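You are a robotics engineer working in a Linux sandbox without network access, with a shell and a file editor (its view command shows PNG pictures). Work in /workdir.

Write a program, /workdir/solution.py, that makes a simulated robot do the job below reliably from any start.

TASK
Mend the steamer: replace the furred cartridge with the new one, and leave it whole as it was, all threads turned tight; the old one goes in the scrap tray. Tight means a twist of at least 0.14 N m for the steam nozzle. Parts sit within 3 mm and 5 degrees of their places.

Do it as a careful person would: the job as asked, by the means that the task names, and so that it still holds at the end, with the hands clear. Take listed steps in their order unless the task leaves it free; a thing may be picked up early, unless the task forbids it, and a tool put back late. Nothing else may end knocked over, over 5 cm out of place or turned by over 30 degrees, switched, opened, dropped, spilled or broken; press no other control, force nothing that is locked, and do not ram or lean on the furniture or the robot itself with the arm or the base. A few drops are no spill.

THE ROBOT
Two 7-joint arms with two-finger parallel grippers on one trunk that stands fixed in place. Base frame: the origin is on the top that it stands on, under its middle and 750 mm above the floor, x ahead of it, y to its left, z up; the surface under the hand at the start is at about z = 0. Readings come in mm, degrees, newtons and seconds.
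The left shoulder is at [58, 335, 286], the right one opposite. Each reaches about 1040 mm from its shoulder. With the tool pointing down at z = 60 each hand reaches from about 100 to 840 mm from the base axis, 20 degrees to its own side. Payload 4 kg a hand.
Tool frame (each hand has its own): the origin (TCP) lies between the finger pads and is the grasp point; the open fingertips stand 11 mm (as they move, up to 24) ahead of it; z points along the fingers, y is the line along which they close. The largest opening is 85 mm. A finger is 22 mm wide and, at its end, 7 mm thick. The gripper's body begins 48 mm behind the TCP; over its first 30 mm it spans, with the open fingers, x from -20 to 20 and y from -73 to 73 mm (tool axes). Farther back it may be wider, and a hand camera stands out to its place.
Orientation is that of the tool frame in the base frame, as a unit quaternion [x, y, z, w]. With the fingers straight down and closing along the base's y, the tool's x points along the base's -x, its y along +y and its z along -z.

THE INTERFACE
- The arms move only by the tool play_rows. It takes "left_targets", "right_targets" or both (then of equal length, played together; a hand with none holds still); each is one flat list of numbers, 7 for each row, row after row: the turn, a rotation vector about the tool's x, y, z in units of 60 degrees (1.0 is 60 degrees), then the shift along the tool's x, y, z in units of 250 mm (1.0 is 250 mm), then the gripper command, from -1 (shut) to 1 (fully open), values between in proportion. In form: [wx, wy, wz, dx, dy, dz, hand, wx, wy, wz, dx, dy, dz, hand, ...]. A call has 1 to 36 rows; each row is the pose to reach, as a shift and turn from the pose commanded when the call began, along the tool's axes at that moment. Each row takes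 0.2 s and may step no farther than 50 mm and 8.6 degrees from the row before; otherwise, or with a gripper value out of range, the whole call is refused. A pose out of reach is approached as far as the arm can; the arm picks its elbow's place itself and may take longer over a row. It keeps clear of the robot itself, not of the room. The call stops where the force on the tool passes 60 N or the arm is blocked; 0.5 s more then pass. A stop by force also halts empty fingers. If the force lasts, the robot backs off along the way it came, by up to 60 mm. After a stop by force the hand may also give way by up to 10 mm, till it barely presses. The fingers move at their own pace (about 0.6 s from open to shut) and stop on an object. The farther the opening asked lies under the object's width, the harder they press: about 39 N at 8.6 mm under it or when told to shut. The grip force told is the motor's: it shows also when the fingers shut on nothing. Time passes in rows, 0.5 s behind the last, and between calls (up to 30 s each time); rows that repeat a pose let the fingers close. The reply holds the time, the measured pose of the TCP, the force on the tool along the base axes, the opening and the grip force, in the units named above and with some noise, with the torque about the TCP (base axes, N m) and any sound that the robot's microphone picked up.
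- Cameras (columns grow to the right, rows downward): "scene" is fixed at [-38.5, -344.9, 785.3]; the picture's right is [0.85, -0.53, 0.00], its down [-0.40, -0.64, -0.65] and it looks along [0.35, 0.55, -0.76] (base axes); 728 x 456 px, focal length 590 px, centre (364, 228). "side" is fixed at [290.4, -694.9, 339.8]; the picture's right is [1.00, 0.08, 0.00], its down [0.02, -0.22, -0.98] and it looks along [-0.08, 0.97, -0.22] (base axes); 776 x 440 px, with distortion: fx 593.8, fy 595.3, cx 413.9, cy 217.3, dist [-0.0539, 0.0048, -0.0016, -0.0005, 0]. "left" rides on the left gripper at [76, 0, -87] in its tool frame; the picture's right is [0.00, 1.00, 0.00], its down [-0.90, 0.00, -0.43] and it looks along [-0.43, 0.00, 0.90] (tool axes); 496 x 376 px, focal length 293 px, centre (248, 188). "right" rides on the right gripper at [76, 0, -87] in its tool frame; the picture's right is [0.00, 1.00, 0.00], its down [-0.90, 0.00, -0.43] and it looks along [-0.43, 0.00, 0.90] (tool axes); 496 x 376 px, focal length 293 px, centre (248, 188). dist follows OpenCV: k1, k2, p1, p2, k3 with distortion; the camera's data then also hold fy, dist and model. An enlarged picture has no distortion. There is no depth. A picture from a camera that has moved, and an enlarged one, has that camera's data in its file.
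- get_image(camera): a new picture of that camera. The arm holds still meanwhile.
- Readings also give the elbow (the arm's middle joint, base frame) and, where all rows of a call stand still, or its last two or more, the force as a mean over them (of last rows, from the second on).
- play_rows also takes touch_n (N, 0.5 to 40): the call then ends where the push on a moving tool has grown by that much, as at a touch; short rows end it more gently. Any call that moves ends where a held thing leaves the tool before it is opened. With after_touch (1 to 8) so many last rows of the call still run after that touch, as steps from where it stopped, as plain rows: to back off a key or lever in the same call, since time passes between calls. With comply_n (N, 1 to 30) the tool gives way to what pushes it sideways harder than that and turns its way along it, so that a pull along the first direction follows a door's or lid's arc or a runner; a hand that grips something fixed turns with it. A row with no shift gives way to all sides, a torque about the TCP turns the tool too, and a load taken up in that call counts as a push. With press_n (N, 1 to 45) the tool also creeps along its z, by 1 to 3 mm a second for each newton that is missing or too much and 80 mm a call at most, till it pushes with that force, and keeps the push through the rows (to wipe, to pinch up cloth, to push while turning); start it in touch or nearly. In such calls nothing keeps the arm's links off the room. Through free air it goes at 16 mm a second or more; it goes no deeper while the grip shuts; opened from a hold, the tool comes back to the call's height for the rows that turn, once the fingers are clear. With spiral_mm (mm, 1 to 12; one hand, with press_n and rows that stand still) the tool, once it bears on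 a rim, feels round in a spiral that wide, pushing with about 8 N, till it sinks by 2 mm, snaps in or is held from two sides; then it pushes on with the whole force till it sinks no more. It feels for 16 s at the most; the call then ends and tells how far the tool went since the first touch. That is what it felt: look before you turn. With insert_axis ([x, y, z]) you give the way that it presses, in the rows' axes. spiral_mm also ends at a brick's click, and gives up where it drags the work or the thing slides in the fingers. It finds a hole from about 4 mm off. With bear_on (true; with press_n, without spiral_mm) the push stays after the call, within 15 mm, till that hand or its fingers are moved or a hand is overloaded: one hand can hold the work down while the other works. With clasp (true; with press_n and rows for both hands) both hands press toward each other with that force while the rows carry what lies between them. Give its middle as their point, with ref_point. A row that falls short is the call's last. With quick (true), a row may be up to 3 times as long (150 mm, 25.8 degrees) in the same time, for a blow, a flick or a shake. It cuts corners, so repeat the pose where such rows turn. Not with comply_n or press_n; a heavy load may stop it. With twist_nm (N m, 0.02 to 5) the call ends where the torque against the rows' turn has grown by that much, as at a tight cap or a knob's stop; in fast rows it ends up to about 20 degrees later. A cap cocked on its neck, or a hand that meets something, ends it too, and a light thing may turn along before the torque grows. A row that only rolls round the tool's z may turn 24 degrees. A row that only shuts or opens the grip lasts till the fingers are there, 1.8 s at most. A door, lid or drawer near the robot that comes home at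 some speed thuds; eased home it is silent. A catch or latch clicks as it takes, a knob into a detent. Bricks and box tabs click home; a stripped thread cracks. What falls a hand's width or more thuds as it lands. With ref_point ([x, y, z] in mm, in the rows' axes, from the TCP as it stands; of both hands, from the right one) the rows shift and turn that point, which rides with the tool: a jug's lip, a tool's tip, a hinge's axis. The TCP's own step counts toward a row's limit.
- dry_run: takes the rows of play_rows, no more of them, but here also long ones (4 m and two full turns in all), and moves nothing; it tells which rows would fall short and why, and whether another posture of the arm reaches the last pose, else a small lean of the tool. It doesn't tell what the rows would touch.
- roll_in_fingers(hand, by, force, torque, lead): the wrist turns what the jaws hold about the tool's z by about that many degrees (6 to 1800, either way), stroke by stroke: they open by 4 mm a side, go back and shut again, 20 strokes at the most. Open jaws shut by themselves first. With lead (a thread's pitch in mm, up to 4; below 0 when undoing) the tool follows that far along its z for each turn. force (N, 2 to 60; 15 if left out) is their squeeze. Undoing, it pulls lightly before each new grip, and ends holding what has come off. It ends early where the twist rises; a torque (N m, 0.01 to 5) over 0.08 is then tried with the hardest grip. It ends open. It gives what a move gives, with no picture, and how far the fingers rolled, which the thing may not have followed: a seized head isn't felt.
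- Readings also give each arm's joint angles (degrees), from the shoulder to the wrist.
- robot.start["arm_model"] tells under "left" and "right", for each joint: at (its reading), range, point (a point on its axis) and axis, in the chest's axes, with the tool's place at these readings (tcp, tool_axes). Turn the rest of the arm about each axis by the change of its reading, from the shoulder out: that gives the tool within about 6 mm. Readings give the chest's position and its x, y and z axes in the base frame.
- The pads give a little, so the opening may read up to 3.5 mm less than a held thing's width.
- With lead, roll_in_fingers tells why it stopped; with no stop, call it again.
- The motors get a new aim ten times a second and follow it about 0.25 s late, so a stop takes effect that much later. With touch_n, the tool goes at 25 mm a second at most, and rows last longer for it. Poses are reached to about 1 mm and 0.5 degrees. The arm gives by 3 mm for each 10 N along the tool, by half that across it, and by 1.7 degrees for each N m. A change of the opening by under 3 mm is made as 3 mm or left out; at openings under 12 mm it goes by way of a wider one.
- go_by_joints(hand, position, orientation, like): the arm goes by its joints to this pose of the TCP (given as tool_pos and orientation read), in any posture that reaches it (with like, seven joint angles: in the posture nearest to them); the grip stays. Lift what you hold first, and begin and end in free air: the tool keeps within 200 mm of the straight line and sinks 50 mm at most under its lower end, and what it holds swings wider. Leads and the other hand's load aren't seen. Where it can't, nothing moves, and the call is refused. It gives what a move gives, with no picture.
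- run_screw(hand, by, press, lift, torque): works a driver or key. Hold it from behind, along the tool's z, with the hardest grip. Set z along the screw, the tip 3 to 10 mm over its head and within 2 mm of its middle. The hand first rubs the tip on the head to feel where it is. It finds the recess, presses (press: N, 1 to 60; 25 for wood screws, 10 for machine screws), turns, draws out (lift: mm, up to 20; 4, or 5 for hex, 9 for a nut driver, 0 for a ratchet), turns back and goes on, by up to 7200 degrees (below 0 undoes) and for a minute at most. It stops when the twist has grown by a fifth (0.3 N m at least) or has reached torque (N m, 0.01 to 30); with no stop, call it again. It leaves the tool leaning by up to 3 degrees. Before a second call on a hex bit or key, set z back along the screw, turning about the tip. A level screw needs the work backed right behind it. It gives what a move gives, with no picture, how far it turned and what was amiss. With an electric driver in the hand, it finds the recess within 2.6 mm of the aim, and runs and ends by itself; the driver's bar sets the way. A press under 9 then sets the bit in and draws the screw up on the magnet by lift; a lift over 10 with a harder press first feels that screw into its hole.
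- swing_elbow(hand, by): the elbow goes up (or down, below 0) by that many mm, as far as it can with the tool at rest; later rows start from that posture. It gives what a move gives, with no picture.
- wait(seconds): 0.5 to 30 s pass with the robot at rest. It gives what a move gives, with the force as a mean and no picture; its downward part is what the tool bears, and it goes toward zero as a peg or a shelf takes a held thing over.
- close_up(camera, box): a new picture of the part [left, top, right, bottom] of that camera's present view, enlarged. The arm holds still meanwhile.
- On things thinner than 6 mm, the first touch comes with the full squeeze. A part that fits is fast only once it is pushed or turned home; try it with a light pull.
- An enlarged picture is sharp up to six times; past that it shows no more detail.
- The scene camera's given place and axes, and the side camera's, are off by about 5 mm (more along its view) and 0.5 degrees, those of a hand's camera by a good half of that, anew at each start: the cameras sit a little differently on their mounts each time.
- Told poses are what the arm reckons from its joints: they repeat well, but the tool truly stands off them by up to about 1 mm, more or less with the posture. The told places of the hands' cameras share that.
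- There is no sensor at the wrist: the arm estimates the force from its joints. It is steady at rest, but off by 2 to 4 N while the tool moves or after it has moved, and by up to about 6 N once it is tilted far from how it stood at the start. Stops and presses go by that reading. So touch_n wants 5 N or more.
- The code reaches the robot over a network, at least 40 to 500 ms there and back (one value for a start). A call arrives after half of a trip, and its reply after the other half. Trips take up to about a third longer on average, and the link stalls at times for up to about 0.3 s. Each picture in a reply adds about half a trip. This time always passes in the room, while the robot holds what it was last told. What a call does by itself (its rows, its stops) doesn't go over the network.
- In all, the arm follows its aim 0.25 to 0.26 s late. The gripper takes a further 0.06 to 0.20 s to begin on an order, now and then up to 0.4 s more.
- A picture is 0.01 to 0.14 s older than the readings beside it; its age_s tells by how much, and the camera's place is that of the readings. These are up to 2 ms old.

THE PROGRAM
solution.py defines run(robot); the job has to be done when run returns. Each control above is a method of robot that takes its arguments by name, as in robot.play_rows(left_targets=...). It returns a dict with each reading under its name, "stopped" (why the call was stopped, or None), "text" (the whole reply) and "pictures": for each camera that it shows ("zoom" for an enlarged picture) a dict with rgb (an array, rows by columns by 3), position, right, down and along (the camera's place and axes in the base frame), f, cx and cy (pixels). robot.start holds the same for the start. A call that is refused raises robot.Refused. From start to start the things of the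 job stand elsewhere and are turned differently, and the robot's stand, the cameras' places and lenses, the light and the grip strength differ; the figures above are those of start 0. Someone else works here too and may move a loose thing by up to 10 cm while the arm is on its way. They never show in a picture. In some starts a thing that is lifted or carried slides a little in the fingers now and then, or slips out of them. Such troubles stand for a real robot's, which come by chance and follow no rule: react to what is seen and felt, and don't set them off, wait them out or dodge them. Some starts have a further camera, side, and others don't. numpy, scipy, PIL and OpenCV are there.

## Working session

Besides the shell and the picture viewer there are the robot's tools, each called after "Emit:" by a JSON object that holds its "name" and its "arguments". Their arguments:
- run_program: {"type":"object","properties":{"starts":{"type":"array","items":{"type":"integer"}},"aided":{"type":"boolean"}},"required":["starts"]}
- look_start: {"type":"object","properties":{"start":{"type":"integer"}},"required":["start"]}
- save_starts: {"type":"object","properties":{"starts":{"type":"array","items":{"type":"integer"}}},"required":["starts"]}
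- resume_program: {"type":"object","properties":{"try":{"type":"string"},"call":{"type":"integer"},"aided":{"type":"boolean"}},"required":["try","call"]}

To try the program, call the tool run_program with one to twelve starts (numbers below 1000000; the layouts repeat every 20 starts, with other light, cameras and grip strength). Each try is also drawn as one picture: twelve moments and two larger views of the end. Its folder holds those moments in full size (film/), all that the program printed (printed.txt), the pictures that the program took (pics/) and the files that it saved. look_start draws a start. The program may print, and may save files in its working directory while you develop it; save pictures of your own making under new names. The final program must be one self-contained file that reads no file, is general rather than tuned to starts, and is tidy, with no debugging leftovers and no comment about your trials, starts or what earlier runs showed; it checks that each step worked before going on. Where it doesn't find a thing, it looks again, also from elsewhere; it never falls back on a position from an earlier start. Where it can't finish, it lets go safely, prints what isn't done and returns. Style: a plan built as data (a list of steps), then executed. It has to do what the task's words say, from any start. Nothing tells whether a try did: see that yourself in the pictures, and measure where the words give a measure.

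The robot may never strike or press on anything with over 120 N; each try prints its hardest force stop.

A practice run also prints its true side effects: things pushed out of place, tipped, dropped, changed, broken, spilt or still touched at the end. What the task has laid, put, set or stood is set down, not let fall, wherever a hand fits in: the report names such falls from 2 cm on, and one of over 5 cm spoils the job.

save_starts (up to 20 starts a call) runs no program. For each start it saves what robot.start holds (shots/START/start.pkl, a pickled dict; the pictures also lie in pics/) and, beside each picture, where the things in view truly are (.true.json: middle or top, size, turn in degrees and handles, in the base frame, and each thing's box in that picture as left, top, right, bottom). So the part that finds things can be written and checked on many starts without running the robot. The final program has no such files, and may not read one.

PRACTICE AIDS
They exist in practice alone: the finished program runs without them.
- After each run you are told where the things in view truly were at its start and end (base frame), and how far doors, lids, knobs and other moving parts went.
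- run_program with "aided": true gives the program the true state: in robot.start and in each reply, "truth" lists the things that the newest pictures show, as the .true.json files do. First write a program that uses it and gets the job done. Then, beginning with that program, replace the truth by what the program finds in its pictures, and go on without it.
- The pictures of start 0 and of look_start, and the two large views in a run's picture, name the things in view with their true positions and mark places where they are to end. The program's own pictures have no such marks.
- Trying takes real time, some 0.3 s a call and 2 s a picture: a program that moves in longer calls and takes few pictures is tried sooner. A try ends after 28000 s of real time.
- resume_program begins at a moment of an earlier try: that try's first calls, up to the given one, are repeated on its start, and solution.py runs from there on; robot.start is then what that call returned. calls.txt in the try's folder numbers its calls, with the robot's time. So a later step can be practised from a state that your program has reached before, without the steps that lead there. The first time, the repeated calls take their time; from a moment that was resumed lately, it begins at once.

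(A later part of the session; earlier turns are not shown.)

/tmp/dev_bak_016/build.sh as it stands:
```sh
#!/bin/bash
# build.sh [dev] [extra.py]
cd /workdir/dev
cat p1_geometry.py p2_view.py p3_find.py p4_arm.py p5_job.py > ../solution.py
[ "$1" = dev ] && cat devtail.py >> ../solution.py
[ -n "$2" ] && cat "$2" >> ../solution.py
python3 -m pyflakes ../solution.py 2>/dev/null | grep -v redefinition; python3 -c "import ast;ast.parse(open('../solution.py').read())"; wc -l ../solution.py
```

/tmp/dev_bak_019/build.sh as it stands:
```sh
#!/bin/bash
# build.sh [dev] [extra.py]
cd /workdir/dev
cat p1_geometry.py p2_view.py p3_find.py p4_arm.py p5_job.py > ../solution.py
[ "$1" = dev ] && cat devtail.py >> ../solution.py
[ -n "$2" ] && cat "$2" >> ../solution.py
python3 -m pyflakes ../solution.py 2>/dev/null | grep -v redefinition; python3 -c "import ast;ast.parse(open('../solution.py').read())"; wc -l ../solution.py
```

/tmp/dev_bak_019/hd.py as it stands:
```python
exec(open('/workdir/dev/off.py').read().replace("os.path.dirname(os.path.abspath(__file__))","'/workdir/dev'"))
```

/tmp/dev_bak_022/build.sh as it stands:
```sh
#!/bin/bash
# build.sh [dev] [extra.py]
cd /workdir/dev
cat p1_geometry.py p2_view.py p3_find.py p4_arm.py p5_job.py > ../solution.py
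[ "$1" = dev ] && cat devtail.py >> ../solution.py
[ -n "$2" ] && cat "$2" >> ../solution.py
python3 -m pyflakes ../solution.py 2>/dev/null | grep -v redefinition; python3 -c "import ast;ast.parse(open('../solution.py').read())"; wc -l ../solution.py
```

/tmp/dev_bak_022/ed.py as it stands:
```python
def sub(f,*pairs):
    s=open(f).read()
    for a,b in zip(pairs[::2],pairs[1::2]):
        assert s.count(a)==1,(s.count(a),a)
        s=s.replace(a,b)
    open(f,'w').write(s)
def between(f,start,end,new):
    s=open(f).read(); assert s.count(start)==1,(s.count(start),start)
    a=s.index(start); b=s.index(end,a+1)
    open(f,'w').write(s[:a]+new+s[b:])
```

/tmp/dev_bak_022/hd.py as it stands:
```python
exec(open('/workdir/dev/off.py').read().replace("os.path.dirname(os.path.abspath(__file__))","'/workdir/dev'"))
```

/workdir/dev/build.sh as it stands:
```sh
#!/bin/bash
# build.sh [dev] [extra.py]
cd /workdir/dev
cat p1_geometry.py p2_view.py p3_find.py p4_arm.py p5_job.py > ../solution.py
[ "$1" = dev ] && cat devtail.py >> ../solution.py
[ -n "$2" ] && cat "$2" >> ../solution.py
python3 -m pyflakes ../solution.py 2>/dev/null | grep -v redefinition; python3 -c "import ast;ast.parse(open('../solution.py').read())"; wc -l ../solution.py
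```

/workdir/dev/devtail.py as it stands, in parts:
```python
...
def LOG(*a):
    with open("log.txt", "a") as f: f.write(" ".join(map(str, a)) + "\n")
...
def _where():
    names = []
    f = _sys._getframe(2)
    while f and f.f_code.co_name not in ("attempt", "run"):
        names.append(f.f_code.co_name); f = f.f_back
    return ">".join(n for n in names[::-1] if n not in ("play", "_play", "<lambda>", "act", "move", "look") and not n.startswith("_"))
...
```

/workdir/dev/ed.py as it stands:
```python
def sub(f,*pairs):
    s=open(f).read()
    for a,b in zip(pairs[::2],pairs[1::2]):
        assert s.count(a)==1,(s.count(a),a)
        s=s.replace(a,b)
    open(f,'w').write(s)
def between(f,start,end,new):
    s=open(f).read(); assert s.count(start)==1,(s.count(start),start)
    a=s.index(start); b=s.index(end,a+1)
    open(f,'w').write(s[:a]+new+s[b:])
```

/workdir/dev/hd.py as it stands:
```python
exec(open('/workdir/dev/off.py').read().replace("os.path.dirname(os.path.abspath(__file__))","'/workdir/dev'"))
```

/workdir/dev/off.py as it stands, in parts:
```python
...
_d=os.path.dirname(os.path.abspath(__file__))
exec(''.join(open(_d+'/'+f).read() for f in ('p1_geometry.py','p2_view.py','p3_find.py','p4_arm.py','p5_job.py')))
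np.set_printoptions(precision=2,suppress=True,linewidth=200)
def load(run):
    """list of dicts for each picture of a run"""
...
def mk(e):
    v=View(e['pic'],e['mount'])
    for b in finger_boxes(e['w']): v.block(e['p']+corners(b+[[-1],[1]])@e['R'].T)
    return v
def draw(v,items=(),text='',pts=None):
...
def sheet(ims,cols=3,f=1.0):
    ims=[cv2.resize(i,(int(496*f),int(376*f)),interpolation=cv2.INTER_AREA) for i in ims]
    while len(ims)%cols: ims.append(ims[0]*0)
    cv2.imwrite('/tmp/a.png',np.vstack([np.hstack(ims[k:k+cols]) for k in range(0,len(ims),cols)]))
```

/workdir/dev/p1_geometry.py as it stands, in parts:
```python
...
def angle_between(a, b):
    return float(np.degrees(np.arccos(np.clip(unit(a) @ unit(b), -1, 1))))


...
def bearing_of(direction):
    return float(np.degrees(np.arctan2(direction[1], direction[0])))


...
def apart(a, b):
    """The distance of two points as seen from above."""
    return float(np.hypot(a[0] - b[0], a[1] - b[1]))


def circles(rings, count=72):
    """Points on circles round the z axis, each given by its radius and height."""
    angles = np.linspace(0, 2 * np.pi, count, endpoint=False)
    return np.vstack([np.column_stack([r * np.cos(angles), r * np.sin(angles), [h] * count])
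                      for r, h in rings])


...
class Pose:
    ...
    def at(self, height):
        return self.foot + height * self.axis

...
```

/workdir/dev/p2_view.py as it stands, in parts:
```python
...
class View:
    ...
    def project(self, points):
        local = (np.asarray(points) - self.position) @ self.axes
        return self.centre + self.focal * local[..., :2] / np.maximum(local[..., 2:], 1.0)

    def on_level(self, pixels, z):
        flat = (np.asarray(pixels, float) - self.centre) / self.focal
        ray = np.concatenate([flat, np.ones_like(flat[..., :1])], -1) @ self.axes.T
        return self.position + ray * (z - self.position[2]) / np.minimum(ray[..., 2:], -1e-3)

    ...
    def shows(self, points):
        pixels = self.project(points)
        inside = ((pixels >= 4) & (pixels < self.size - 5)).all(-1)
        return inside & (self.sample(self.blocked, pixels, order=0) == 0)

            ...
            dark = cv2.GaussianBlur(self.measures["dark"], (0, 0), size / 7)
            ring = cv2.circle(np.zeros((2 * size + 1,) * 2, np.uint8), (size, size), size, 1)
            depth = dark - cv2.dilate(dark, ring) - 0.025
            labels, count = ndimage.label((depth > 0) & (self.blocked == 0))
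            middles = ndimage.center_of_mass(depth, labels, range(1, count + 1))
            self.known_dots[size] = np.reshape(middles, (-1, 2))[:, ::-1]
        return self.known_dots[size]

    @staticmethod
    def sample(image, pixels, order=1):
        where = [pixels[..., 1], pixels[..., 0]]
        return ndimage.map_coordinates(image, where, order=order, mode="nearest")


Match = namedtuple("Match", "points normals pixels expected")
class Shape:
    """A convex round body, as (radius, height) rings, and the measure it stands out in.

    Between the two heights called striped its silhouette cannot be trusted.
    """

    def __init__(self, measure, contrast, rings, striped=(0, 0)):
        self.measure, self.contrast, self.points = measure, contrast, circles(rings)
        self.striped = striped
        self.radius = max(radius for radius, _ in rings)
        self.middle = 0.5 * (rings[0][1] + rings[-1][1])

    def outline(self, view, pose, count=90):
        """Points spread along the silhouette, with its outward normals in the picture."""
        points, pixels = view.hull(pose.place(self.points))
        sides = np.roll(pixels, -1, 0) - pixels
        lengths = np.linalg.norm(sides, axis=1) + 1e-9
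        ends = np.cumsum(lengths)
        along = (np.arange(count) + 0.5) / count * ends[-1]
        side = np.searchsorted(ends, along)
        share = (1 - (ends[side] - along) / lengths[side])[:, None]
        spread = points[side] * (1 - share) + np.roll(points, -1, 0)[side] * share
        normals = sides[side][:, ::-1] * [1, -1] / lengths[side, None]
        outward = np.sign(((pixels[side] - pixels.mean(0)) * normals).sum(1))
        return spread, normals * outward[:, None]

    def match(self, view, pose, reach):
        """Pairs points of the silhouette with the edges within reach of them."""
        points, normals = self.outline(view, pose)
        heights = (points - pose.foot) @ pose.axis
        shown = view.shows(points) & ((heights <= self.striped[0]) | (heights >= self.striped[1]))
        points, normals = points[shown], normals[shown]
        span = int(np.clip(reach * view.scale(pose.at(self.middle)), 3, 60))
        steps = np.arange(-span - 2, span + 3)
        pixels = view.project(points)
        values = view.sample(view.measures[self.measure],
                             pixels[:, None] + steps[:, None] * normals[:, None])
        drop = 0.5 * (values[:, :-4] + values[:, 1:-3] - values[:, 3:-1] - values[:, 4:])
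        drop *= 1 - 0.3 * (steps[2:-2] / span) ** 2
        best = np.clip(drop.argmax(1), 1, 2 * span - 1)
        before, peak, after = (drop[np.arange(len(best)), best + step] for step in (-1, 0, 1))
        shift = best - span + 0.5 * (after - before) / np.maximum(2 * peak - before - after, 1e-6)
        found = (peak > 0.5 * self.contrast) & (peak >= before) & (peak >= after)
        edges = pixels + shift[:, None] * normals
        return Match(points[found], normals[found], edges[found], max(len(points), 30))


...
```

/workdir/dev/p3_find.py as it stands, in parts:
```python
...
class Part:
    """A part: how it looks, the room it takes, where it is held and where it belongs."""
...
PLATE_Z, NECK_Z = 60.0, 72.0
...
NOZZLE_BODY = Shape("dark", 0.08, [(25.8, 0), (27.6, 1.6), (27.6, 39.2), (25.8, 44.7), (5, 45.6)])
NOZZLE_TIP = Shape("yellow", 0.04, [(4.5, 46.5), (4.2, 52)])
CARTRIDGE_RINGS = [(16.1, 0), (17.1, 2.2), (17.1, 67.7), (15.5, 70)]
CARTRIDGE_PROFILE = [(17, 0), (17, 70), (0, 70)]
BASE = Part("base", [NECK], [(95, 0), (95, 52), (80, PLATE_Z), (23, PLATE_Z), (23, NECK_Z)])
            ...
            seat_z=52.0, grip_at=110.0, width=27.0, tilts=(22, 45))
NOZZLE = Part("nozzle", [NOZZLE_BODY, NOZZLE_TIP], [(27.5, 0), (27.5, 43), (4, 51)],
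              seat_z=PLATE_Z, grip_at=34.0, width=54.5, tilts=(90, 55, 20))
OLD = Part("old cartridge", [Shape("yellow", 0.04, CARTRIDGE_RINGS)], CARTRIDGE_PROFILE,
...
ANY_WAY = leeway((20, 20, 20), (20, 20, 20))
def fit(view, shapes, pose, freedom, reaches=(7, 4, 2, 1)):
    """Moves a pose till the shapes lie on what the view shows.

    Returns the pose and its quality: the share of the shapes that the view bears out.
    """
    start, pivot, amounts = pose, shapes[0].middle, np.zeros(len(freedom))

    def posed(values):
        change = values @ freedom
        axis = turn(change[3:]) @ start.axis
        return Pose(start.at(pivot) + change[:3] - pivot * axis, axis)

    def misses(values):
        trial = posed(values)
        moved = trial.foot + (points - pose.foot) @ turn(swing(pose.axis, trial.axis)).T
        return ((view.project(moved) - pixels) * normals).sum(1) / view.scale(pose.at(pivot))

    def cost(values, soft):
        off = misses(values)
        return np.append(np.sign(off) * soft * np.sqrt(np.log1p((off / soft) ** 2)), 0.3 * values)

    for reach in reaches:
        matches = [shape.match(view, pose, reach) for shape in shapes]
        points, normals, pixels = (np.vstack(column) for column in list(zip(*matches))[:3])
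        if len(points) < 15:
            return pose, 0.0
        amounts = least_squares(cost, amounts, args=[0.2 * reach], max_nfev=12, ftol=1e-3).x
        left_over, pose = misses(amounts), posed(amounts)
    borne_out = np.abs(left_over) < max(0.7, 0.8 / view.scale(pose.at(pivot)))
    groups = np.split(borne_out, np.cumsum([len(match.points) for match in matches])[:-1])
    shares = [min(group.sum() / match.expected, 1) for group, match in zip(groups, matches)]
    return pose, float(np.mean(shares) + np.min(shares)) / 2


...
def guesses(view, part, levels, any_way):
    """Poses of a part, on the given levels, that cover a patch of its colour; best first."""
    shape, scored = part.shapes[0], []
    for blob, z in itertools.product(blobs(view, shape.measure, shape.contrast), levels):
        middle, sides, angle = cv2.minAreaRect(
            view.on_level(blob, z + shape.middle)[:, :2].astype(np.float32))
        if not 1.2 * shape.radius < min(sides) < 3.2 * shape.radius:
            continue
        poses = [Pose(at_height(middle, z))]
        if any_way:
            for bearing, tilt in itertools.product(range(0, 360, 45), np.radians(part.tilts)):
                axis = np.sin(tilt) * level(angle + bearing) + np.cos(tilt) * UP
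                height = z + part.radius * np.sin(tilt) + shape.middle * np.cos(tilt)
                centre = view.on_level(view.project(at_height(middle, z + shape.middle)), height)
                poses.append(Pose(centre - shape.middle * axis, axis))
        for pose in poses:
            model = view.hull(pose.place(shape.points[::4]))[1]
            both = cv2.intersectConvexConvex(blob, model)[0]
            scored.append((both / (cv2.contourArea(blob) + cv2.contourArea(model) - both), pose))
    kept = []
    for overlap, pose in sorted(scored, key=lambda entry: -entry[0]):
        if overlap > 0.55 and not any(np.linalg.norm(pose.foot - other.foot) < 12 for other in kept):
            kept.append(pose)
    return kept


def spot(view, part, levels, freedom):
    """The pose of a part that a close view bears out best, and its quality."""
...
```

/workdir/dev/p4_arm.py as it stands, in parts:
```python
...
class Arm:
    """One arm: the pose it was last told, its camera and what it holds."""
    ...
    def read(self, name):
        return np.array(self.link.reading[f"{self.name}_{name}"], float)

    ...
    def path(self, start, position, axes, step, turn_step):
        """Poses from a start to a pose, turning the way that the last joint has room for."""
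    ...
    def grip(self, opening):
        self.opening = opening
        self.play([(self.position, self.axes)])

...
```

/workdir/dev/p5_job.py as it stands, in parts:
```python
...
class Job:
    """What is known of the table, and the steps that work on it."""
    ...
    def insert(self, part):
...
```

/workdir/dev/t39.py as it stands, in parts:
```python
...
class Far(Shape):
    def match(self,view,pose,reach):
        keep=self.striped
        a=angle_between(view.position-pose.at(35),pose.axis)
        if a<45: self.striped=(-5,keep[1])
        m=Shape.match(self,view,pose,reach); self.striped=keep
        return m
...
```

```bash
cd /workdir && for d in runs/0{14,15,16,17,19,20,21,22}_*; do [ -f $d/log.txt ] && grep -H "TROUBLE.*\(slipped\|moved\|between\)" $d/log.txt; done | sed 's/runs.//; s/.log.txt.*TROUBLE//' | uniq -c; ls -d runs/0{14,15,16,17,19,20,21,22}_* | wc -l; grep -h HOLD runs/022_*/log.txt | python3 -c "
import sys,re,numpy as np
for l in sys.stdin:
    a=[np.array(x.split(),float) for x in re.findall(r'\[([^\]]*)\]',l)[:4]]
    d=a[2]-a[0]
    if np.linalg.norm(d)>3.5: print(l[:190].strip())
"
```

```text
      1 014_start0 the dome has slipped out of the fingers
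      2 016_start1 the dome has slipped out of the fingers
      1 017_start8 the new cartridge has slipped out of the fingers
      1 019_start13 the new cartridge has been moved
      1 019_start19 the new cartridge has slipped out of the fingers
      2 019_start5 the new cartridge has slipped out of the fingers
      1 022_start118 the new cartridge is not between the fingers
51
HOLD new cartridge 2 0.96 [ 0.24  0.56 70.5 ] [ 0.   -0.01 -1.  ] -> [-4.63  0.73 68.08] [ 0.12 -0.02 -0.99] [226.33 -27.51 160.95] tilt=7.2 TRUE c=[226.0, -29.0, 160.0] tilt=4 yaw=-116.0
HOLD dome 2 0.97 [ -0.2    0.05 109.68] [ 0.01 -0.   -1.  ] -> [  5.74   0.89 109.56] [-0.05 -0.01 -1.  ] [382.39  27.98 178.58] tilt=3.0 TRUE c=[382.0, 27.0, 178.0] tilt=3 yaw=-130.0
HOLD old cartridge 2 0.98 [ 0.74 -0.35 70.1 ] [-0.   -0.01 -1.  ] -> [-2.34 -0.11 75.92] [-0.    0.01 -1.  ] [331.64 201.85 152.97] tilt=0.5 TRUE c=[333.0, 203.0, 155.0] tilt=0 yaw=-105.0
HOLD new cartridge 2 0.92 [ 0.07  0.61 70.6 ] [-0. -0. -1.] -> [-5.89 -0.16 73.06] [ 0.11 -0.01 -0.99] [211.85  32.55 156.83] tilt=6.0 TRUE c=[212.0, 32.0, 156.0] tilt=1 yaw=37.0
HOLD nozzle 1 0.97 [-0.67 -0.3  34.72] [ 0. -0. -1.] -> [-0.73  0.38 53.52] [ 0.  0. -1.] [225.61 -58.61 136.88] tilt=0.3 TRUE c=[226.0, -58.0, 137.0] tilt=1 yaw=-69.0
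HOLD nozzle 1 1.0 [-0.45 -0.38 34.76] [ 0. -0. -1.] -> [-0.46  0.38 43.72] [ 0.01 -0.01 -1.  ] [400.07  70.71 139.77] tilt=0.2 TRUE c=[400.0, 71.0, 140.0] tilt=0 yaw=-101.0
HOLD new cartridge 2 0.94 [-0.64 -0.28 70.77] [ 0.01  0.   -1.  ] -> [-4.19 -0.21 72.69] [ 0.15  0.01 -0.99] [224.7   22.01 155.83] tilt=8.5 TRUE c=[225.0, 22.0, 155.0] tilt=5 yaw=163.0
HOLD nozzle 1 1.0 [-1.26  0.01 34.63] [ 0. -0. -1.] -> [-1.14  0.36 45.86] [ 0.  0. -1.] [223.31  22.46 144.84] tilt=0.1 TRUE c=[224.0, 22.0, 146.0] tilt=0 yaw=-124.0
HOLD new cartridge 2 0.93 [ 0.32 -1.23 70.56] [ 0. -0. -1.] -> [-4.16  0.46 68.99] [ 0.11 -0.01 -0.99] [214.   -42.66 159.99] tilt=6.6 TRUE c=[215.0, -43.0, 160.0] tilt=3 yaw=126.0
```

```bash
cd /workdir/dev && cat > inj.py <<'E'

# ======== development: let a part fall on its way
_rng = np.random.default_rng()
_DROPS = []
_init0 = Job.__init__
def _init(self, robot):
    global _job
    _init0(self, robot); _job = self
    _DROPS[:] = [list(d) for d in _choose_drops(_rng)]
    LOG("DROPS", [(d[0].name, *d[1:]) for d in _DROPS])
Job.__init__ = _init
_play1 = Arm.play
def _play_drop(self, poses, **o):
    for d in _DROPS:
        part, step, dist = d
        if self.held is part and not o and len(poses) > 1 and step in _where():
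            base = _job.poses[BASE].foot
            pts = [self.position] + [p for p, _ in poses]
            r = [apart(p, base) - dist for p in pts]
            for i in range(len(poses)):
                if r[i] * r[i + 1] <= 0 and r[i] != r[i + 1]:
                    _DROPS.remove(d)
                    s = r[i] / (r[i] - r[i + 1])
                    _play1(self, poses[:i] + [(pts[i] + s * (pts[i + 1] - pts[i]), poses[i][1])])
                    LOG("!!!!! TROUBLE INJECT", part.name, dist)
                    self.grip(min(part.width + 15, 85)); self.grip(0.0)
                    LOG("!!!!! TROUBLE INJECT did not fall")
                    return True
    return _play1(self, poses, **o)
Arm.play = _play_drop
E
cat > i1.py <<'E'
def _choose_drops(rng):
    return [(NOZZLE, "set_aside", float(rng.choice([28, 35, 92, 100]))), (NOZZLE, "screw_on", float(rng.choice([30, 96, 104])))]
E
cat inj.py i1.py > x.py; ./build.sh dev x.py
```

```text
1564 ../solution.py
```

Emit:
{"name": "run_program", "arguments": {"starts": [4,5,7,13], "aided": true}}

```text
start 4: the program ran to its end; ended at 770 s after 568 calls; force stops 0; side effects: none; picture: runs/023_start4/film.png
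truly, at the start (base frame, mm): cap steamer middle [313.0, -14.0, 36.0], turned -54.0 degrees; new cartridge middle [256.0, 244.0, 43.0], turned 20.0 degrees; steam dome middle [313.0, -14.0, 105.0], turned -54.0 degrees; scrap tray top [368.0, 268.0, 4.0], turned -85.0 degrees; cap steamer leaflet middle [569.0, 14.0, 133.0], turned -88.0 degrees; box lid middle [263.0, 508.0, 100.0], turned -88.0 degrees; scrap tray middle [368.0, 268.0, 15.0], turned -85.0 degrees; baseball cap middle [294.0, 505.0, 74.0], its own corners [[165.0, 584.0, 38.0], [165.0, 441.0, 27.0], [373.0, 430.0, 60.0], [370.0, 566.0, 82.0]], 71% lying open; storage box middle [263.0, 508.0, 50.0], turned -88.0 degrees; baseball cap middle [272.0, 514.0, 49.0], its own corners [[123.0, 580.0, 15.0], [133.0, 430.0, 13.0], [343.0, 438.0, 15.0], [400.0, 607.0, 62.0]], 68% lying open; cartridge board middle [224.0, 216.0, 12.0], turned -93.0 degrees
truly, at the end (base frame, mm): cap steamer middle [313.0, -14.0, 36.0], turned -54.0 degrees; new cartridge middle [314.0, -13.0, 62.0], turned 0.0 degrees; steam nozzle middle [162.0, 56.0, 26.0], turned -163.0 degrees; steam dome middle [330.0, -250.0, 53.0], turned -54.0 degrees; furred cartridge middle [368.0, 269.0, 39.0], turned -43.0 degrees; scrap tray top [368.0, 268.0, 4.0], turned -85.0 degrees; box lid middle [263.0, 508.0, 100.0], turned -88.0 degrees; lid of the empty box middle [495.0, -665.0, 100.0], turned -92.0 degrees; baseball cap middle [294.0, 505.0, 74.0], its own corners [[165.0, 584.0, 38.0], [165.0, 441.0, 27.0], [373.0, 430.0, 60.0], [370.0, 566.0, 82.0]], 71% lying open; storage box middle [263.0, 508.0, 50.0], turned -88.0 degrees; lint roller roll middle [222.0, -607.0, 26.0], turned to 0.0 degrees (shut 0.0, open 360.0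); baseball cap middle [272.0, 514.0, 49.0], its own corners [[123.0, 580.0, 15.0], [133.0, 430.0, 13.0], [343.0, 438.0, 15.0], [400.0, 607.0, 62.0]], 68% lying open; lint roller middle [215.0, -658.0, 26.0], turned 82.0 degrees; empty storage box middle [495.0, -665.0, 50.0], turned -92.0 degrees; sponge middle [390.0, -485.0, 16.0]; cap brush middle [209.0, -428.0, 16.0], turned -62.0 degrees
truly, parts that move: lint roller roll turns from 0 (shut) to 360 (open) degrees: 0 at the start, 0 to 0 on the way, 0 at the end
set the nozzle aside: the nozzle has slipped out of the fingers
set the nozzle aside: no hand can get at the nozzle
screw the nozzle on tight: the nozzle has slipped out of the fingers
screw the nozzle on tight: the nozzle is nowhere to be seen
screw the nozzle on tight: the nozzle does not stay where it was seen
screw the nozzle on tight: no hand can get at the nozzle
screw the nozzle on tight: the nozzle is nowhere to be seen
screw the nozzle on tight: the nozzle is nowhere to be seen
screw the nozzle on tight: the nozzle is nowhere to be seen
screw the nozzle on tight: the nozzle does not stay where it was seen
Not done: screw the nozzle on tight; press the dome on; see that the old cartridge is still in the tray; take the hands away

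start 5: the program ran to its end; ended at 869 s after 660 calls; force stops 0; side effects: none; picture: runs/023_start5/film.png
truly, at the start (base frame, mm): cap steamer middle [275.0, -15.0, 36.0], turned -49.0 degrees; new cartridge middle [226.0, 261.0, 43.0], turned -95.0 degrees; steam dome middle [275.0, -15.0, 105.0], turned -49.0 degrees; scrap tray top [356.0, 299.0, 4.0], turned -73.0 degrees; cap steamer leaflet middle [542.0, 64.0, 133.0], turned -90.0 degrees; scrap tray middle [356.0, 299.0, 15.0], turned -73.0 degrees; box lid middle [263.0, 558.0, 100.0], turned -88.0 degrees; spray bottle trigger middle [587.0, -401.0, 225.0], turned to -0.0 degrees (shut 0.0, open 20.0); cartridge board middle [189.0, 237.0, 12.0], turned -100.0 degrees; baseball cap middle [294.0, 555.0, 74.0], its own corners [[165.0, 634.0, 38.0], [165.0, 491.0, 27.0], [373.0, 480.0, 60.0], [370.0, 616.0, 82.0]], 71% lying open; storage box middle [263.0, 558.0, 50.0], turned -88.0 degrees; baseball cap middle [272.0, 564.0, 49.0], its own corners [[123.0, 630.0, 15.0], [133.0, 480.0, 13.0], [343.0, 488.0, 15.0], [400.0, 657.0, 62.0]], 68% lying open
truly, at the end (base frame, mm): cap steamer middle [275.0, -15.0, 36.0], turned -49.0 degrees; new cartridge middle [275.0, -14.0, 62.0], turned -114.0 degrees; steam nozzle middle [414.0, 178.0, 28.0], turned 137.0 degrees; steam dome middle [351.0, -240.0, 53.0], turned -49.0 degrees; furred cartridge middle [358.0, 298.0, 39.0], turned -37.0 degrees; scrap tray top [356.0, 299.0, 4.0], turned -73.0 degrees; box lid middle [263.0, 558.0, 100.0], turned -88.0 degrees; lid of the empty box middle [495.0, -615.0, 100.0], turned -92.0 degrees; baseball cap middle [294.0, 555.0, 74.0], its own corners [[165.0, 634.0, 38.0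], [165.0, 491.0, 27.0], [373.0, 480.0, 60.0], [370.0, 616.0, 82.0]], 71% lying open; storage box middle [263.0, 558.0, 50.0], turned -88.0 degrees; baseball cap middle [272.0, 564.0, 49.0], its own corners [[123.0, 630.0, 15.0], [133.0, 480.0, 13.0], [343.0, 488.0, 15.0], [400.0, 657.0, 62.0]], 68% lying open; lint roller middle [215.0, -608.0, 26.0], turned 82.0 degrees; spray bottle trigger middle [587.0, -401.0, 225.0], turned to -0.0 degrees (shut 0.0, open 20.0); lint roller roll middle [222.0, -557.0, 26.0], turned to 0.0 degrees (shut 0.0, open 360.0); empty storage box middle [495.0, -615.0, 50.0], turned -92.0 degrees; sponge middle [390.0, -435.0, 16.0]
truly, parts that move: spray bottle trigger turns from 0 (shut) to 20 (open) degrees: -0 at the start, -0 to -0 on the way, -0 at the end; lint roller roll turns from 0 (shut) to 360 (open) degrees: 0 at the start, 0 to 0 on the way, 0 at the end
set the nozzle aside: the nozzle has slipped out of the fingers
screw the nozzle on tight: the nozzle has slipped out of the fingers
screw the nozzle on tight: the nozzle does not stay where it was seen
screw the nozzle on tight: the nozzle does not stay where it was seen
screw the nozzle on tight: the nozzle does not stay where it was seen
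screw the nozzle on tight: the nozzle does not stay where it was seen
screw the nozzle on tight: the nozzle does not stay where it was seen
screw the nozzle on tight: the nozzle does not stay where it was seen
screw the nozzle on tight: the nozzle does not stay where it was seen
Not done: screw the nozzle on tight; press the dome on; see that the old cartridge is still in the tray; take the hands away

start 7: the program ran to its end; ended at 745 s after 504 calls; force stops 0; side effects: none; picture: runs/023_start7/film.png
truly, at the start (base frame, mm): cap steamer middle [295.0, -56.0, 36.0], turned -73.0 degrees; new cartridge middle [192.0, 238.0, 43.0], turned 153.0 degrees; steam dome middle [295.0, -56.0, 105.0], turned -73.0 degrees; scrap tray top [377.0, 274.0, 4.0], turned -96.0 degrees; cap steamer leaflet middle [558.0, -30.0, 133.0], turned -96.0 degrees; scrap tray middle [377.0, 274.0, 15.0], turned -96.0 degrees; spray bottle trigger middle [587.0, -451.0, 225.0], turned to -0.0 degrees (shut 0.0, open 20.0); cartridge board middle [231.0, 222.0, 12.0], turned -64.0 degrees; box lid middle [263.0, 508.0, 100.0], turned -88.0 degrees; baseball cap middle [294.0, 505.0, 74.0], its own corners [[165.0, 584.0, 38.0], [165.0, 441.0, 27.0], [373.0, 430.0, 60.0], [370.0, 566.0, 82.0]], 71% lying open; storage box middle [263.0, 508.0, 50.0], turned -88.0 degrees
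truly, at the end (base frame, mm): cap steamer middle [295.0, -56.0, 36.0], turned -73.0 degrees; new cartridge middle [192.0, 238.0, 43.0], turned 153.0 degrees; steam nozzle middle [433.0, 143.0, 28.0], turned -35.0 degrees; steam dome middle [320.0, -278.0, 53.0], turned -73.0 degrees; furred cartridge middle [295.0, -56.0, 62.0], turned -73.0 degrees; scrap tray top [377.0, 274.0, 4.0], turned -96.0 degrees; box lid middle [263.0, 508.0, 100.0], turned -88.0 degrees; lid of the empty box middle [495.0, -665.0, 100.0], turned -92.0 degrees; baseball cap middle [294.0, 505.0, 74.0], its own corners [[165.0, 584.0, 38.0], [165.0, 441.0, 27.0], [373.0, 430.0, 60.0], [370.0, 566.0, 82.0]], 71% lying open; spray bottle trigger middle [587.0, -451.0, 225.0], turned to -0.0 degrees (shut 0.0, open 20.0); storage box middle [263.0, 508.0, 50.0], turned -88.0 degrees; lint roller roll middle [222.0, -607.0, 26.0], turned to 0.0 degrees (shut 0.0, open 360.0); baseball cap middle [272.0, 514.0, 49.0], its own corners [[123.0, 580.0, 15.0], [133.0, 430.0, 13.0], [343.0, 438.0, 15.0], [400.0, 607.0, 62.0]], 68% lying open; lint roller middle [215.0, -658.0, 26.0], turned 82.0 degrees; empty storage box middle [495.0, -665.0, 50.0], turned -92.0 degrees; sponge middle [390.0, -485.0, 16.0]
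truly, parts that move: spray bottle trigger turns from 0 (shut) to 20 (open) degrees: -0 at the start, -0 to -0 on the way, -0 at the end; lint roller roll turns from 0 (shut) to 360 (open) degrees: 0 at the start, 0 to 0 on the way, 0 at the end
set the nozzle aside: the nozzle has slipped out of the fingers
set the nozzle aside: the nozzle does not stay where it was seen
set the nozzle aside: the nozzle does not stay where it was seen
set the nozzle aside: the nozzle does not stay where it was seen
set the nozzle aside: the nozzle does not stay where it was seen
set the nozzle aside: the nozzle does not stay where it was seen
set the nozzle aside: the nozzle does not stay where it was seen
set the nozzle aside: the nozzle does not stay where it was seen
Not done: set the nozzle aside; put the old cartridge in the scrap tray; push the new cartridge home; screw the nozzle on tight; press the dome on; see that the old cartridge is still in the tray; take the hands away

start 13: the program ran to its end; ended at 554 s after 387 calls; force stops 0; side effects: none; picture: runs/023_start13/film.png
truly, at the start (base frame, mm): cap steamer middle [216.0, -55.0, 36.0], turned -101.0 degrees; new cartridge middle [201.0, 205.0, 43.0], turned 21.0 degrees; steam dome middle [216.0, -55.0, 105.0], turned -101.0 degrees; scrap tray top [358.0, 294.0, 4.0], turned -95.0 degrees; cap steamer leaflet middle [550.0, 30.0, 133.0], turned -94.0 degrees; scrap tray middle [358.0, 294.0, 15.0], turned -95.0 degrees; cartridge board middle [234.0, 230.0, 12.0], turned -82.0 degrees; box lid middle [263.0, 508.0, 100.0], turned -88.0 degrees; spray bottle trigger middle [587.0, -451.0, 225.0], turned to -0.0 degrees (shut 0.0, open 20.0); baseball cap middle [294.0, 505.0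, 74.0], its own corners [[165.0, 584.0, 38.0], [165.0, 441.0, 27.0], [373.0, 430.0, 60.0], [370.0, 566.0, 82.0]], 71% lying open; storage box middle [263.0, 508.0, 50.0], turned -88.0 degrees
truly, at the end (base frame, mm): cap steamer middle [216.0, -55.0, 36.0], turned -101.0 degrees; new cartridge middle [201.0, 205.0, 43.0], turned 21.0 degrees; steam nozzle middle [315.0, 26.0, 26.0], turned 7.0 degrees; steam dome middle [330.0, -321.0, 53.0], turned -102.0 degrees; furred cartridge middle [216.0, -55.0, 62.0], turned -101.0 degrees; scrap tray top [358.0, 294.0, 4.0], turned -95.0 degrees; box lid middle [263.0, 508.0, 100.0], turned -88.0 degrees; lid of the empty box middle [495.0, -665.0, 100.0], turned -92.0 degrees; baseball cap middle [294.0, 505.0, 74.0], its own corners [[165.0, 584.0, 38.0], [165.0, 441.0, 27.0], [373.0, 430.0, 60.0], [370.0, 566.0, 82.0]], 71% lying open; spray bottle trigger middle [587.0, -451.0, 225.0], turned to -0.0 degrees (shut 0.0, open 20.0); storage box middle [263.0, 508.0, 50.0], turned -88.0 degrees; lint roller roll middle [222.0, -607.0, 26.0], turned to 0.0 degrees (shut 0.0, open 360.0); baseball cap middle [272.0, 514.0, 49.0], its own corners [[123.0, 580.0, 15.0], [133.0, 430.0, 13.0], [343.0, 438.0, 15.0], [400.0, 607.0, 62.0]], 68% lying open; lint roller middle [215.0, -658.0, 26.0], turned 82.0 degrees; empty storage box middle [495.0, -665.0, 50.0], turned -92.0 degrees; sponge middle [390.0, -485.0, 16.0]
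truly, parts that move: spray bottle trigger turns from 0 (shut) to 20 (open) degrees: -0 at the start, -0 to -0 on the way, -0 at the end; lint roller roll turns from 0 (shut) to 360 (open) degrees: 0 at the start, 0 to 0 on the way, 0 at the end
set the nozzle aside: the nozzle has slipped out of the fingers
set the nozzle aside: no hand can get at the nozzle
set the nozzle aside: the nozzle is nowhere to be seen
set the nozzle aside: the nozzle is nowhere to be seen
set the nozzle aside: the nozzle is nowhere to be seen
set the nozzle aside: the nozzle is nowhere to be seen
set the nozzle aside: the nozzle is nowhere to be seen
set the nozzle aside: the nozzle is nowhere to be seen
Not done: set the nozzle aside; put the old cartridge in the scrap tray; push the new cartridge home; screw the nozzle on tight; press the dome on; see that the old cartridge is still in the tray; take the hands away
```

```bash
cd /workdir && for s in 4 5 7 13; do echo "-- $s"; grep "DROPS" runs/023_start$s/log.txt;  awk '/INJECT/{n=0;f=1;print} f&&/SIGHT nozzle/&&n<6{print;n++}' runs/023_start$s/log.txt | sed 's/SIGHT nozzle//' | cut -c1-150; done; cat > dev/t41.py <<'E'
exec(open('/workdir/dev/hd.py').read())
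ims=[]
for s in (4,5,7,13):
    run=f'023_start{s}'; got=[]
    for e in load(run):
        t=e['truth'].get('steam nozzle')
        if not t or t['tilt']<20 or not e['where'].endswith('sight'): continue
        c=np.array(t['centre'],float); v=mk(e)
        if np.linalg.norm(v.project(c)-v.size/2)>90: continue
        key=(round(t['tilt']/10),round(np.linalg.norm(v.position-c)/60),round(bearing_of(v.position-c)/60))
        if key in got or len(got)>=3: continue
        got.append(key); ims.append(draw(v,[],f"{s} {e['n']} tilt {t['tilt']} z{c[2]}"))
sheet(ims,4,0.75)
E
python dev/t41.py
```

```text
-- 4
DROPS [('nozzle', 'set_aside', 28.0), ('nozzle', 'screw_on', 104.0)]
!!!!! TROUBLE INJECT nozzle 28.0
    False 27 0.12 0.24 TRUE c=[192.0, 150.0, 26.0] tilt=0 yaw=-49.0
    False 19 0.18 0.52 TRUE c=[192.0, 150.0, 26.0] tilt=0 yaw=-49.0
    False 9 0.12 0.12 TRUE c=[192.0, 150.0, 26.0] tilt=0 yaw=-49.0
    True 21 0.05 0.56 [335.86 -32.54  15.97] tilt=18.6 TRUE c=[192.0, 150.0, 26.0] tilt=0 yaw=-49.0
    True 31 0.79 0.82 [192.   156.22  30.68] tilt=0.0 TRUE c=[192.0, 150.0, 26.0] tilt=0 yaw=-49.0
    True 1 0.94 0.94 [191.34 150.24  26.83] tilt=0.0 TRUE c=[192.0, 150.0, 26.0] tilt=0 yaw=-49.0
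!!!!! TROUBLE INJECT nozzle 104.0
    False 24 0.34 0.5 TRUE c=[162.0, 56.0, 26.0] tilt=180 yaw=-163.0
    True 18 0.36 0.58 [334.41 -58.25 -10.5 ] tilt=81.1 TRUE c=[162.0, 56.0, 26.0] tilt=180 yaw=-163.0
    False 1 0.0 0.0 TRUE c=[162.0, 56.0, 26.0] tilt=180 yaw=-163.0
    False 19 0.27 0.55 TRUE c=[162.0, 56.0, 26.0] tilt=180 yaw=-163.0
    False 13 0.07 0.35 TRUE c=[162.0, 56.0, 26.0] tilt=180 yaw=-163.0
    False 31 0.3 0.39 TRUE c=[162.0, 56.0, 26.0] tilt=180 yaw=-163.0
-- 5
DROPS [('nozzle', 'set_aside', 35.0), ('nozzle', 'screw_on', 96.0)]
!!!!! TROUBLE INJECT nozzle 35.0
    False 38 0.09 0.21 TRUE c=[415.0, 205.0, 26.0] tilt=0 yaw=-91.0
    False 18 0.33 0.41 TRUE c=[415.0, 205.0, 26.0] tilt=0 yaw=-91.0
    False 23 0.05 0.49 TRUE c=[415.0, 205.0, 26.0] tilt=0 yaw=-91.0
    False 5 0.0 0.0 TRUE c=[415.0, 205.0, 26.0] tilt=0 yaw=-91.0
    False 21 0.43 0.49 TRUE c=[415.0, 205.0, 26.0] tilt=0 yaw=-91.0
    False 7 0.09 0.09 TRUE c=[415.0, 205.0, 26.0] tilt=0 yaw=-91.0
!!!!! TROUBLE INJECT nozzle 96.0
    True 24 0.52 0.62 [239.89 -64.82   2.12] tilt=0.0 TRUE c=[414.0, 178.0, 28.0] tilt=90 yaw=137.0
    False 11 0.0 0.41 TRUE c=[414.0, 178.0, 28.0] tilt=90 yaw=137.0
    False 13 0.43 0.45 TRUE c=[414.0, 178.0, 28.0] tilt=90 yaw=137.0
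    False 9 0.0 0.22 TRUE c=[414.0, 178.0, 28.0] tilt=90 yaw=137.0
    False 9 0.1 0.27 TRUE c=[414.0, 178.0, 28.0] tilt=90 yaw=137.0
    False 21 0.34 0.46 TRUE c=[414.0, 178.0, 28.0] tilt=90 yaw=137.0
-- 7
DROPS [('nozzle', 'set_aside', 100.0), ('nozzle', 'screw_on', 96.0)]
!!!!! TROUBLE INJECT nozzle 100.0
    True 4 0.17 1.0 [433.19 141.89  28.54] tilt=89.6 TRUE c=[433.0, 143.0, 28.0] tilt=90 yaw=-35.0
    False 28 0.26 0.31 TRUE c=[433.0, 143.0, 28.0] tilt=90 yaw=-35.0
    False 27 0.13 0.32 TRUE c=[433.0, 143.0, 28.0] tilt=90 yaw=-35.0
    False 27 0.09 0.31 TRUE c=[433.0, 143.0, 28.0] tilt=90 yaw=-35.0
    False 26 0.15 0.37 TRUE c=[433.0, 143.0, 28.0] tilt=90 yaw=-35.0
    False 26 0.15 0.45 TRUE c=[433.0, 143.0, 28.0] tilt=90 yaw=-35.0
-- 13
DROPS [('nozzle', 'set_aside', 28.0), ('nozzle', 'screw_on', 30.0)]
!!!!! TROUBLE INJECT nozzle 28.0
    False 31 0.41 0.54 TRUE c=[315.0, 26.0, 26.0] tilt=180 yaw=7.0
    False 12 0.17 0.47 TRUE c=[315.0, 26.0, 26.0] tilt=180 yaw=7.0
    False 9 0.09 0.11 TRUE c=[315.0, 26.0, 26.0] tilt=180 yaw=7.0
    False 1 0.0 0.0 TRUE c=[315.0, 26.0, 26.0] tilt=180 yaw=7.0
    True 35 0.54 0.59 [314.87  22.87  62.57] tilt=14.7 TRUE c=[315.0, 26.0, 26.0] tilt=180 yaw=7.0
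    True 27 0.56 0.6 [315.16  25.25  36.46] tilt=0.0 TRUE c=[315.0, 26.0, 26.0] tilt=180 yaw=7.0
```

View /tmp/a.png

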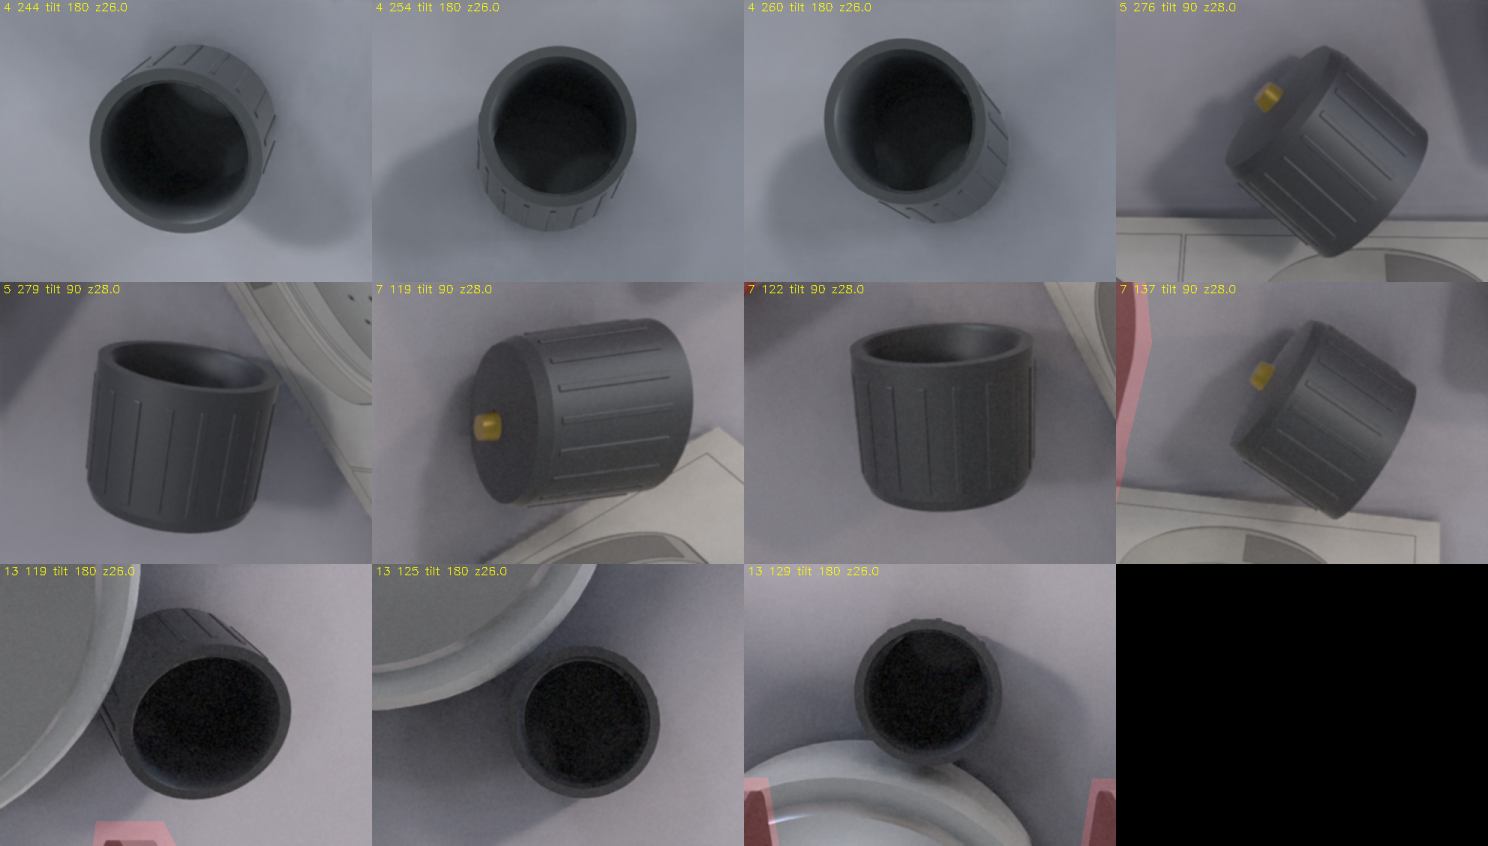

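```bash
cd /workdir && python - <<'E'
import re,glob,numpy as np,collections
R=collections.defaultdict(list)
for f in glob.glob('runs/0[12][0-9]_*/log.txt'):
    if f<'runs/017': continue
    for l in open(f):
        m=re.match(r'\s+SIGHT (\D+) True \d+ (\S+) (\S+) \[([^\]]*)\] tilt=(\S+) TRUE c=\[([^\]]*)\]',l)
        if m:
            p=np.array(m[4].split(),float); c=np.array(m[6].split(','),float)
            R[m[1],np.linalg.norm(p-c)<14].append(float(m[3]))
for k,v in sorted(R.items()): print(k,len(v),np.percentile(v,[0,1,5,20,50,100]).round(2))
E
```

```text
('base', np.True_) 309 [0.63 0.67 0.72 0.83 0.96 1.  ]
('dome', np.True_) 332 [0.88 0.92 0.94 0.96 0.99 1.  ]
('new cartridge', np.False_) 22 [0.65 0.66 0.7  0.79 0.9  0.99]
('new cartridge', np.True_) 604 [0.66 0.76 0.8  0.82 0.94 1.  ]
('nozzle', np.False_) 15 [0.55 0.55 0.56 0.56 0.58 0.62]
('nozzle', np.True_) 339 [0.59 0.73 0.82 0.88 0.94 1.  ]
('old cartridge', np.True_) 52 [0.82 0.84 0.87 0.91 0.93 1.  ]
```

```bash
cd /workdir/dev && cat > /tmp/e3.py <<'E'
import sys; sys.path.insert(0,'/workdir/dev')
from ed import *
sub('p2_view.py','''    Between the two heights called striped its silhouette cannot be trusted.
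    """

    def __init__(self, measure, contrast, rings, striped=(0, 0)):
        self.measure, self.contrast, self.points = measure, contrast, circles(rings)
        self.striped = striped
''','''    Between the two heights called striped its silhouette cannot be trusted.
    It shows only to a camera whose angle off the part's axis lies within shown_at.
    """

    def __init__(self, measure, contrast, rings, striped=(0, 0), shown_at=(0, 180)):
        self.measure, self.contrast, self.points = measure, contrast, circles(rings)
        self.striped, self.shown_at = striped, shown_at
''','''    def outline(self, view, pose, count=90):''','''    def faces(self, view, pose):
        angle = angle_between(view.position - pose.at(self.middle), pose.axis)
        return self.shown_at[0] <= angle <= self.shown_at[1]

    def outline(self, view, pose, count=90):''',
'''    def match(self, view, pose, reach):
        """Pairs the dots''','''    @staticmethod
    def faces(view, pose):
        return True

    def match(self, view, pose, reach):
        """Pairs the dots''')
sub('p3_find.py','''NOZZLE_TIP = Shape("yellow", 0.04, [(4.5, 46.5), (4.2, 52)])
''','''NOZZLE_TIP = Shape("yellow", 0.04, [(4.5, 46.5), (4.2, 52)], shown_at=(0, 88))
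NOZZLE_MOUTH = Shape("dark", 0.12, [(22.0, 0), (22.0, 0.2)], shown_at=(125, 180))
''','''NOZZLE = Part("nozzle", [NOZZLE_BODY, NOZZLE_TIP], [(27.5, 0), (27.5, 43), (4, 51)],
              seat_z=PLATE_Z, grip_at=34.0, width=54.5, tilts=(90, 55, 20))''',
'''NOZZLE = Part("nozzle", [NOZZLE_BODY, NOZZLE_TIP, NOZZLE_MOUTH], [(27.5, 0), (27.5, 43), (4, 51)],
              seat_z=PLATE_Z, grip_at=34.0, width=54.5, tilts=(90, 55, 20, 170))''',
'''    start, pivot, amounts = pose, shapes[0].middle, np.zeros(len(freedom))
''','''    start, pivot, amounts = pose, shapes[0].middle, np.zeros(len(freedom))
    facing = [shape for shape in shapes if shape.faces(view, pose)]
''','for shape in shapes]\n        points','for shape in facing]\n        points',
'''    return pose, float(np.mean(shares) + np.min(shares)) / 2
''','''    trust = 0.79 if len(facing) == 1 < len(shapes) else 1   # a bare outline has no way up
    return pose, trust * float(np.mean(shares) + np.min(shares)) / 2
''','shape.middle * np.cos(tilt)\n','shape.middle * abs(np.cos(tilt))\n')
E
python /tmp/e3.py; cat > t42.py <<'E'
exec(open('/workdir/dev/hd.py').read())
import multiprocessing as mp
D=[]
for s in (4,5,7,13):
    run=f'023_start{s}'; got={}
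    for e in load(run):
        t=e['truth'].get('steam nozzle')
        if not t or not e['where'].endswith('sight') or t['centre'][2]>40: continue
        c=np.array(t['centre'],float); v=mk(e)
        near=np.linalg.norm(v.project(c)-v.size/2)<110 and v.shows(c[None])[0]
        if near and t['tilt']<20: continue
        key=(near,round(t['tilt']/10),*np.round(v.position/40),*(np.round(v.on_level(v.size/2,20)/30) if not near else []))
        if key in got: continue
        got[key]=1; D.append((s,e,t,near))
D=[d for d in D if d[3]]+[d for d in D if not d[3]][::3]
def one(d):
    s,e,t,near=d; v=mk(e); t0=time.time()
    p,q=spot(v,NOZZLE,[0.0,60.0],ANY_WAY)
    return p,q,time.time()-t0
R=mp.Pool(2).map(one,D); ims=[]; fp=[]
for (s,e,t,near),(p,q,dt) in zip(D,R):
    c=np.array(t['centre'])
    if near:
        print(s,e['n'],t['tilt'],'q %.2f'%q,*([p.at(25.5)-c,round(p.tilt),round(bearing_of(p.axis)),round(angle_between(mk(e).position-c,p.axis))] if p else []),'%.1fs'%dt)
        if len(ims)<12: ims.append(draw(mk(e),[([sh for sh in NOZZLE.shapes if sh.faces(mk(e),p)],p)] if p else [],f"{s} {e['n']} {q:.2f}"))
    elif p and np.linalg.norm(p.at(25)-c)>20: fp.append(round(q,2))
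print(len(fp),sorted(fp)[-12:])
sheet(ims,4,0.75)
E
time python t42.py
```

```text
4 244 180 q 0.50 [-0.24 -1.4  10.3 ] 0 -175 21 1.1s
4 254 180 q 0.91 [ 1.38 -0.73  5.94] 178 158 166 0.1s
4 260 180 q 0.87 [2.5  0.82 5.33] 178 -135 163 0.2s
4 266 180 q 0.74 [ 0.23 -3.49  7.77] 177 125 154 1.3s
4 273 180 q 0.78 [ 1.73 -1.17  6.91] 178 -168 161 1.1s
4 279 180 q 0.61 [-1.33 -2.82  3.92] 177 -133 146 1.1s
4 285 180 q 0.79 [-1.19 -2.    1.4 ] 179 154 140 1.1s
4 301 180 q 0.76 [ 0.25 -3.31  7.25] 177 124 154 1.3s
4 373 180 q 0.76 [0.41 6.17 6.02] 179 106 123 1.2s
4 380 180 q 0.89 [ 2.42 -1.32  7.09] 178 155 164 0.1s
4 386 180 q 0.36 [ -0.05  -5.07 -14.06] 158 115 173 1.4s
4 392 180 q 0.89 [2.55 1.59 7.88] 178 -142 161 0.3s
4 399 180 q 0.81 [ 0.39 -0.82  7.62] 177 136 155 1.3s
4 405 180 q 0.54 [-8.44 -2.39 -3.22] 109 -138 134 1.2s
4 563 180 q 0.65 [ -3.19   5.35 -12.59] 179 118 152 1.4s
5 276 90 q 0.88 [ 2.15 -3.02 -0.36] 90 -133 75 0.2s
5 279 90 q 0.47 [ 1.55  4.46 11.26] 96 136 92 1.1s
5 356 90 q 0.49 [-0.3   6.44 12.61] 92 142 91 1.3s
7 119 90 q 1.00 [ 0.2  -1.12  0.54] 90 -125 63 0.2s
7 122 90 q 0.50 [-1.23  4.64  9.81] 88 149 89 1.2s
7 137 90 q 0.84 [ 0.21 -0.69 -1.95] 93 -123 83 1.5s
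7 264 90 q 0.86 [ 0.17 -0.82 -1.9 ] 93 -123 83 0.1s
13 119 180 q 0.54 [6.43 1.39 4.05] 19 162 14 1.5s
13 125 180 q 0.88 [ 2.1  -0.28  0.71] 176 -90 175 0.3s
13 129 180 q 0.76 [-3.28 -4.32  1.77] 163 -128 171 1.2s
13 134 180 q 0.65 [ -7.16 -12.05   9.15] 135 -120 158 1.1s
13 147 180 q 0.56 [-1.4  -3.12 11.88] 174 -162 169 1.8s
13 152 180 q 0.67 [-0.2  -3.5   6.63] 178 85 157 1.6s
13 158 180 q 0.51 [  7.91 -25.57 -50.21] 17 139 12 1.0s
13 165 180 q 0.69 [-0.91 -3.57  7.47] 179 137 164 1.5s
13 171 180 q 0.74 [ -1.39 -14.24   3.95] 144 -100 161 1.5s
13 185 180 q 0.96 [1.51 1.58 1.22] 173 96 177 0.1s
13 303 180 q 0.64 [ 1.54 -0.2   1.07] 176 45 161 1.1s
13 306 180 q 0.71 [ 0.82 -0.67  2.28] 177 69 164 1.4s
13 344 180 q 0.56 [ 2.41 -4.82  0.88] 174 -83 156 1.4s
13 351 180 q 0.39 [ 24.68  28.72 -22.63] 58 -83 37 0.8s
51 [0.48, 0.52, 0.52, 0.53, 0.53, 0.54, 0.54, 0.55, 0.56, 0.6, 0.65, 0.66]
real	0m45.377s
user	1m18.252s
sys	0m0.928s
```

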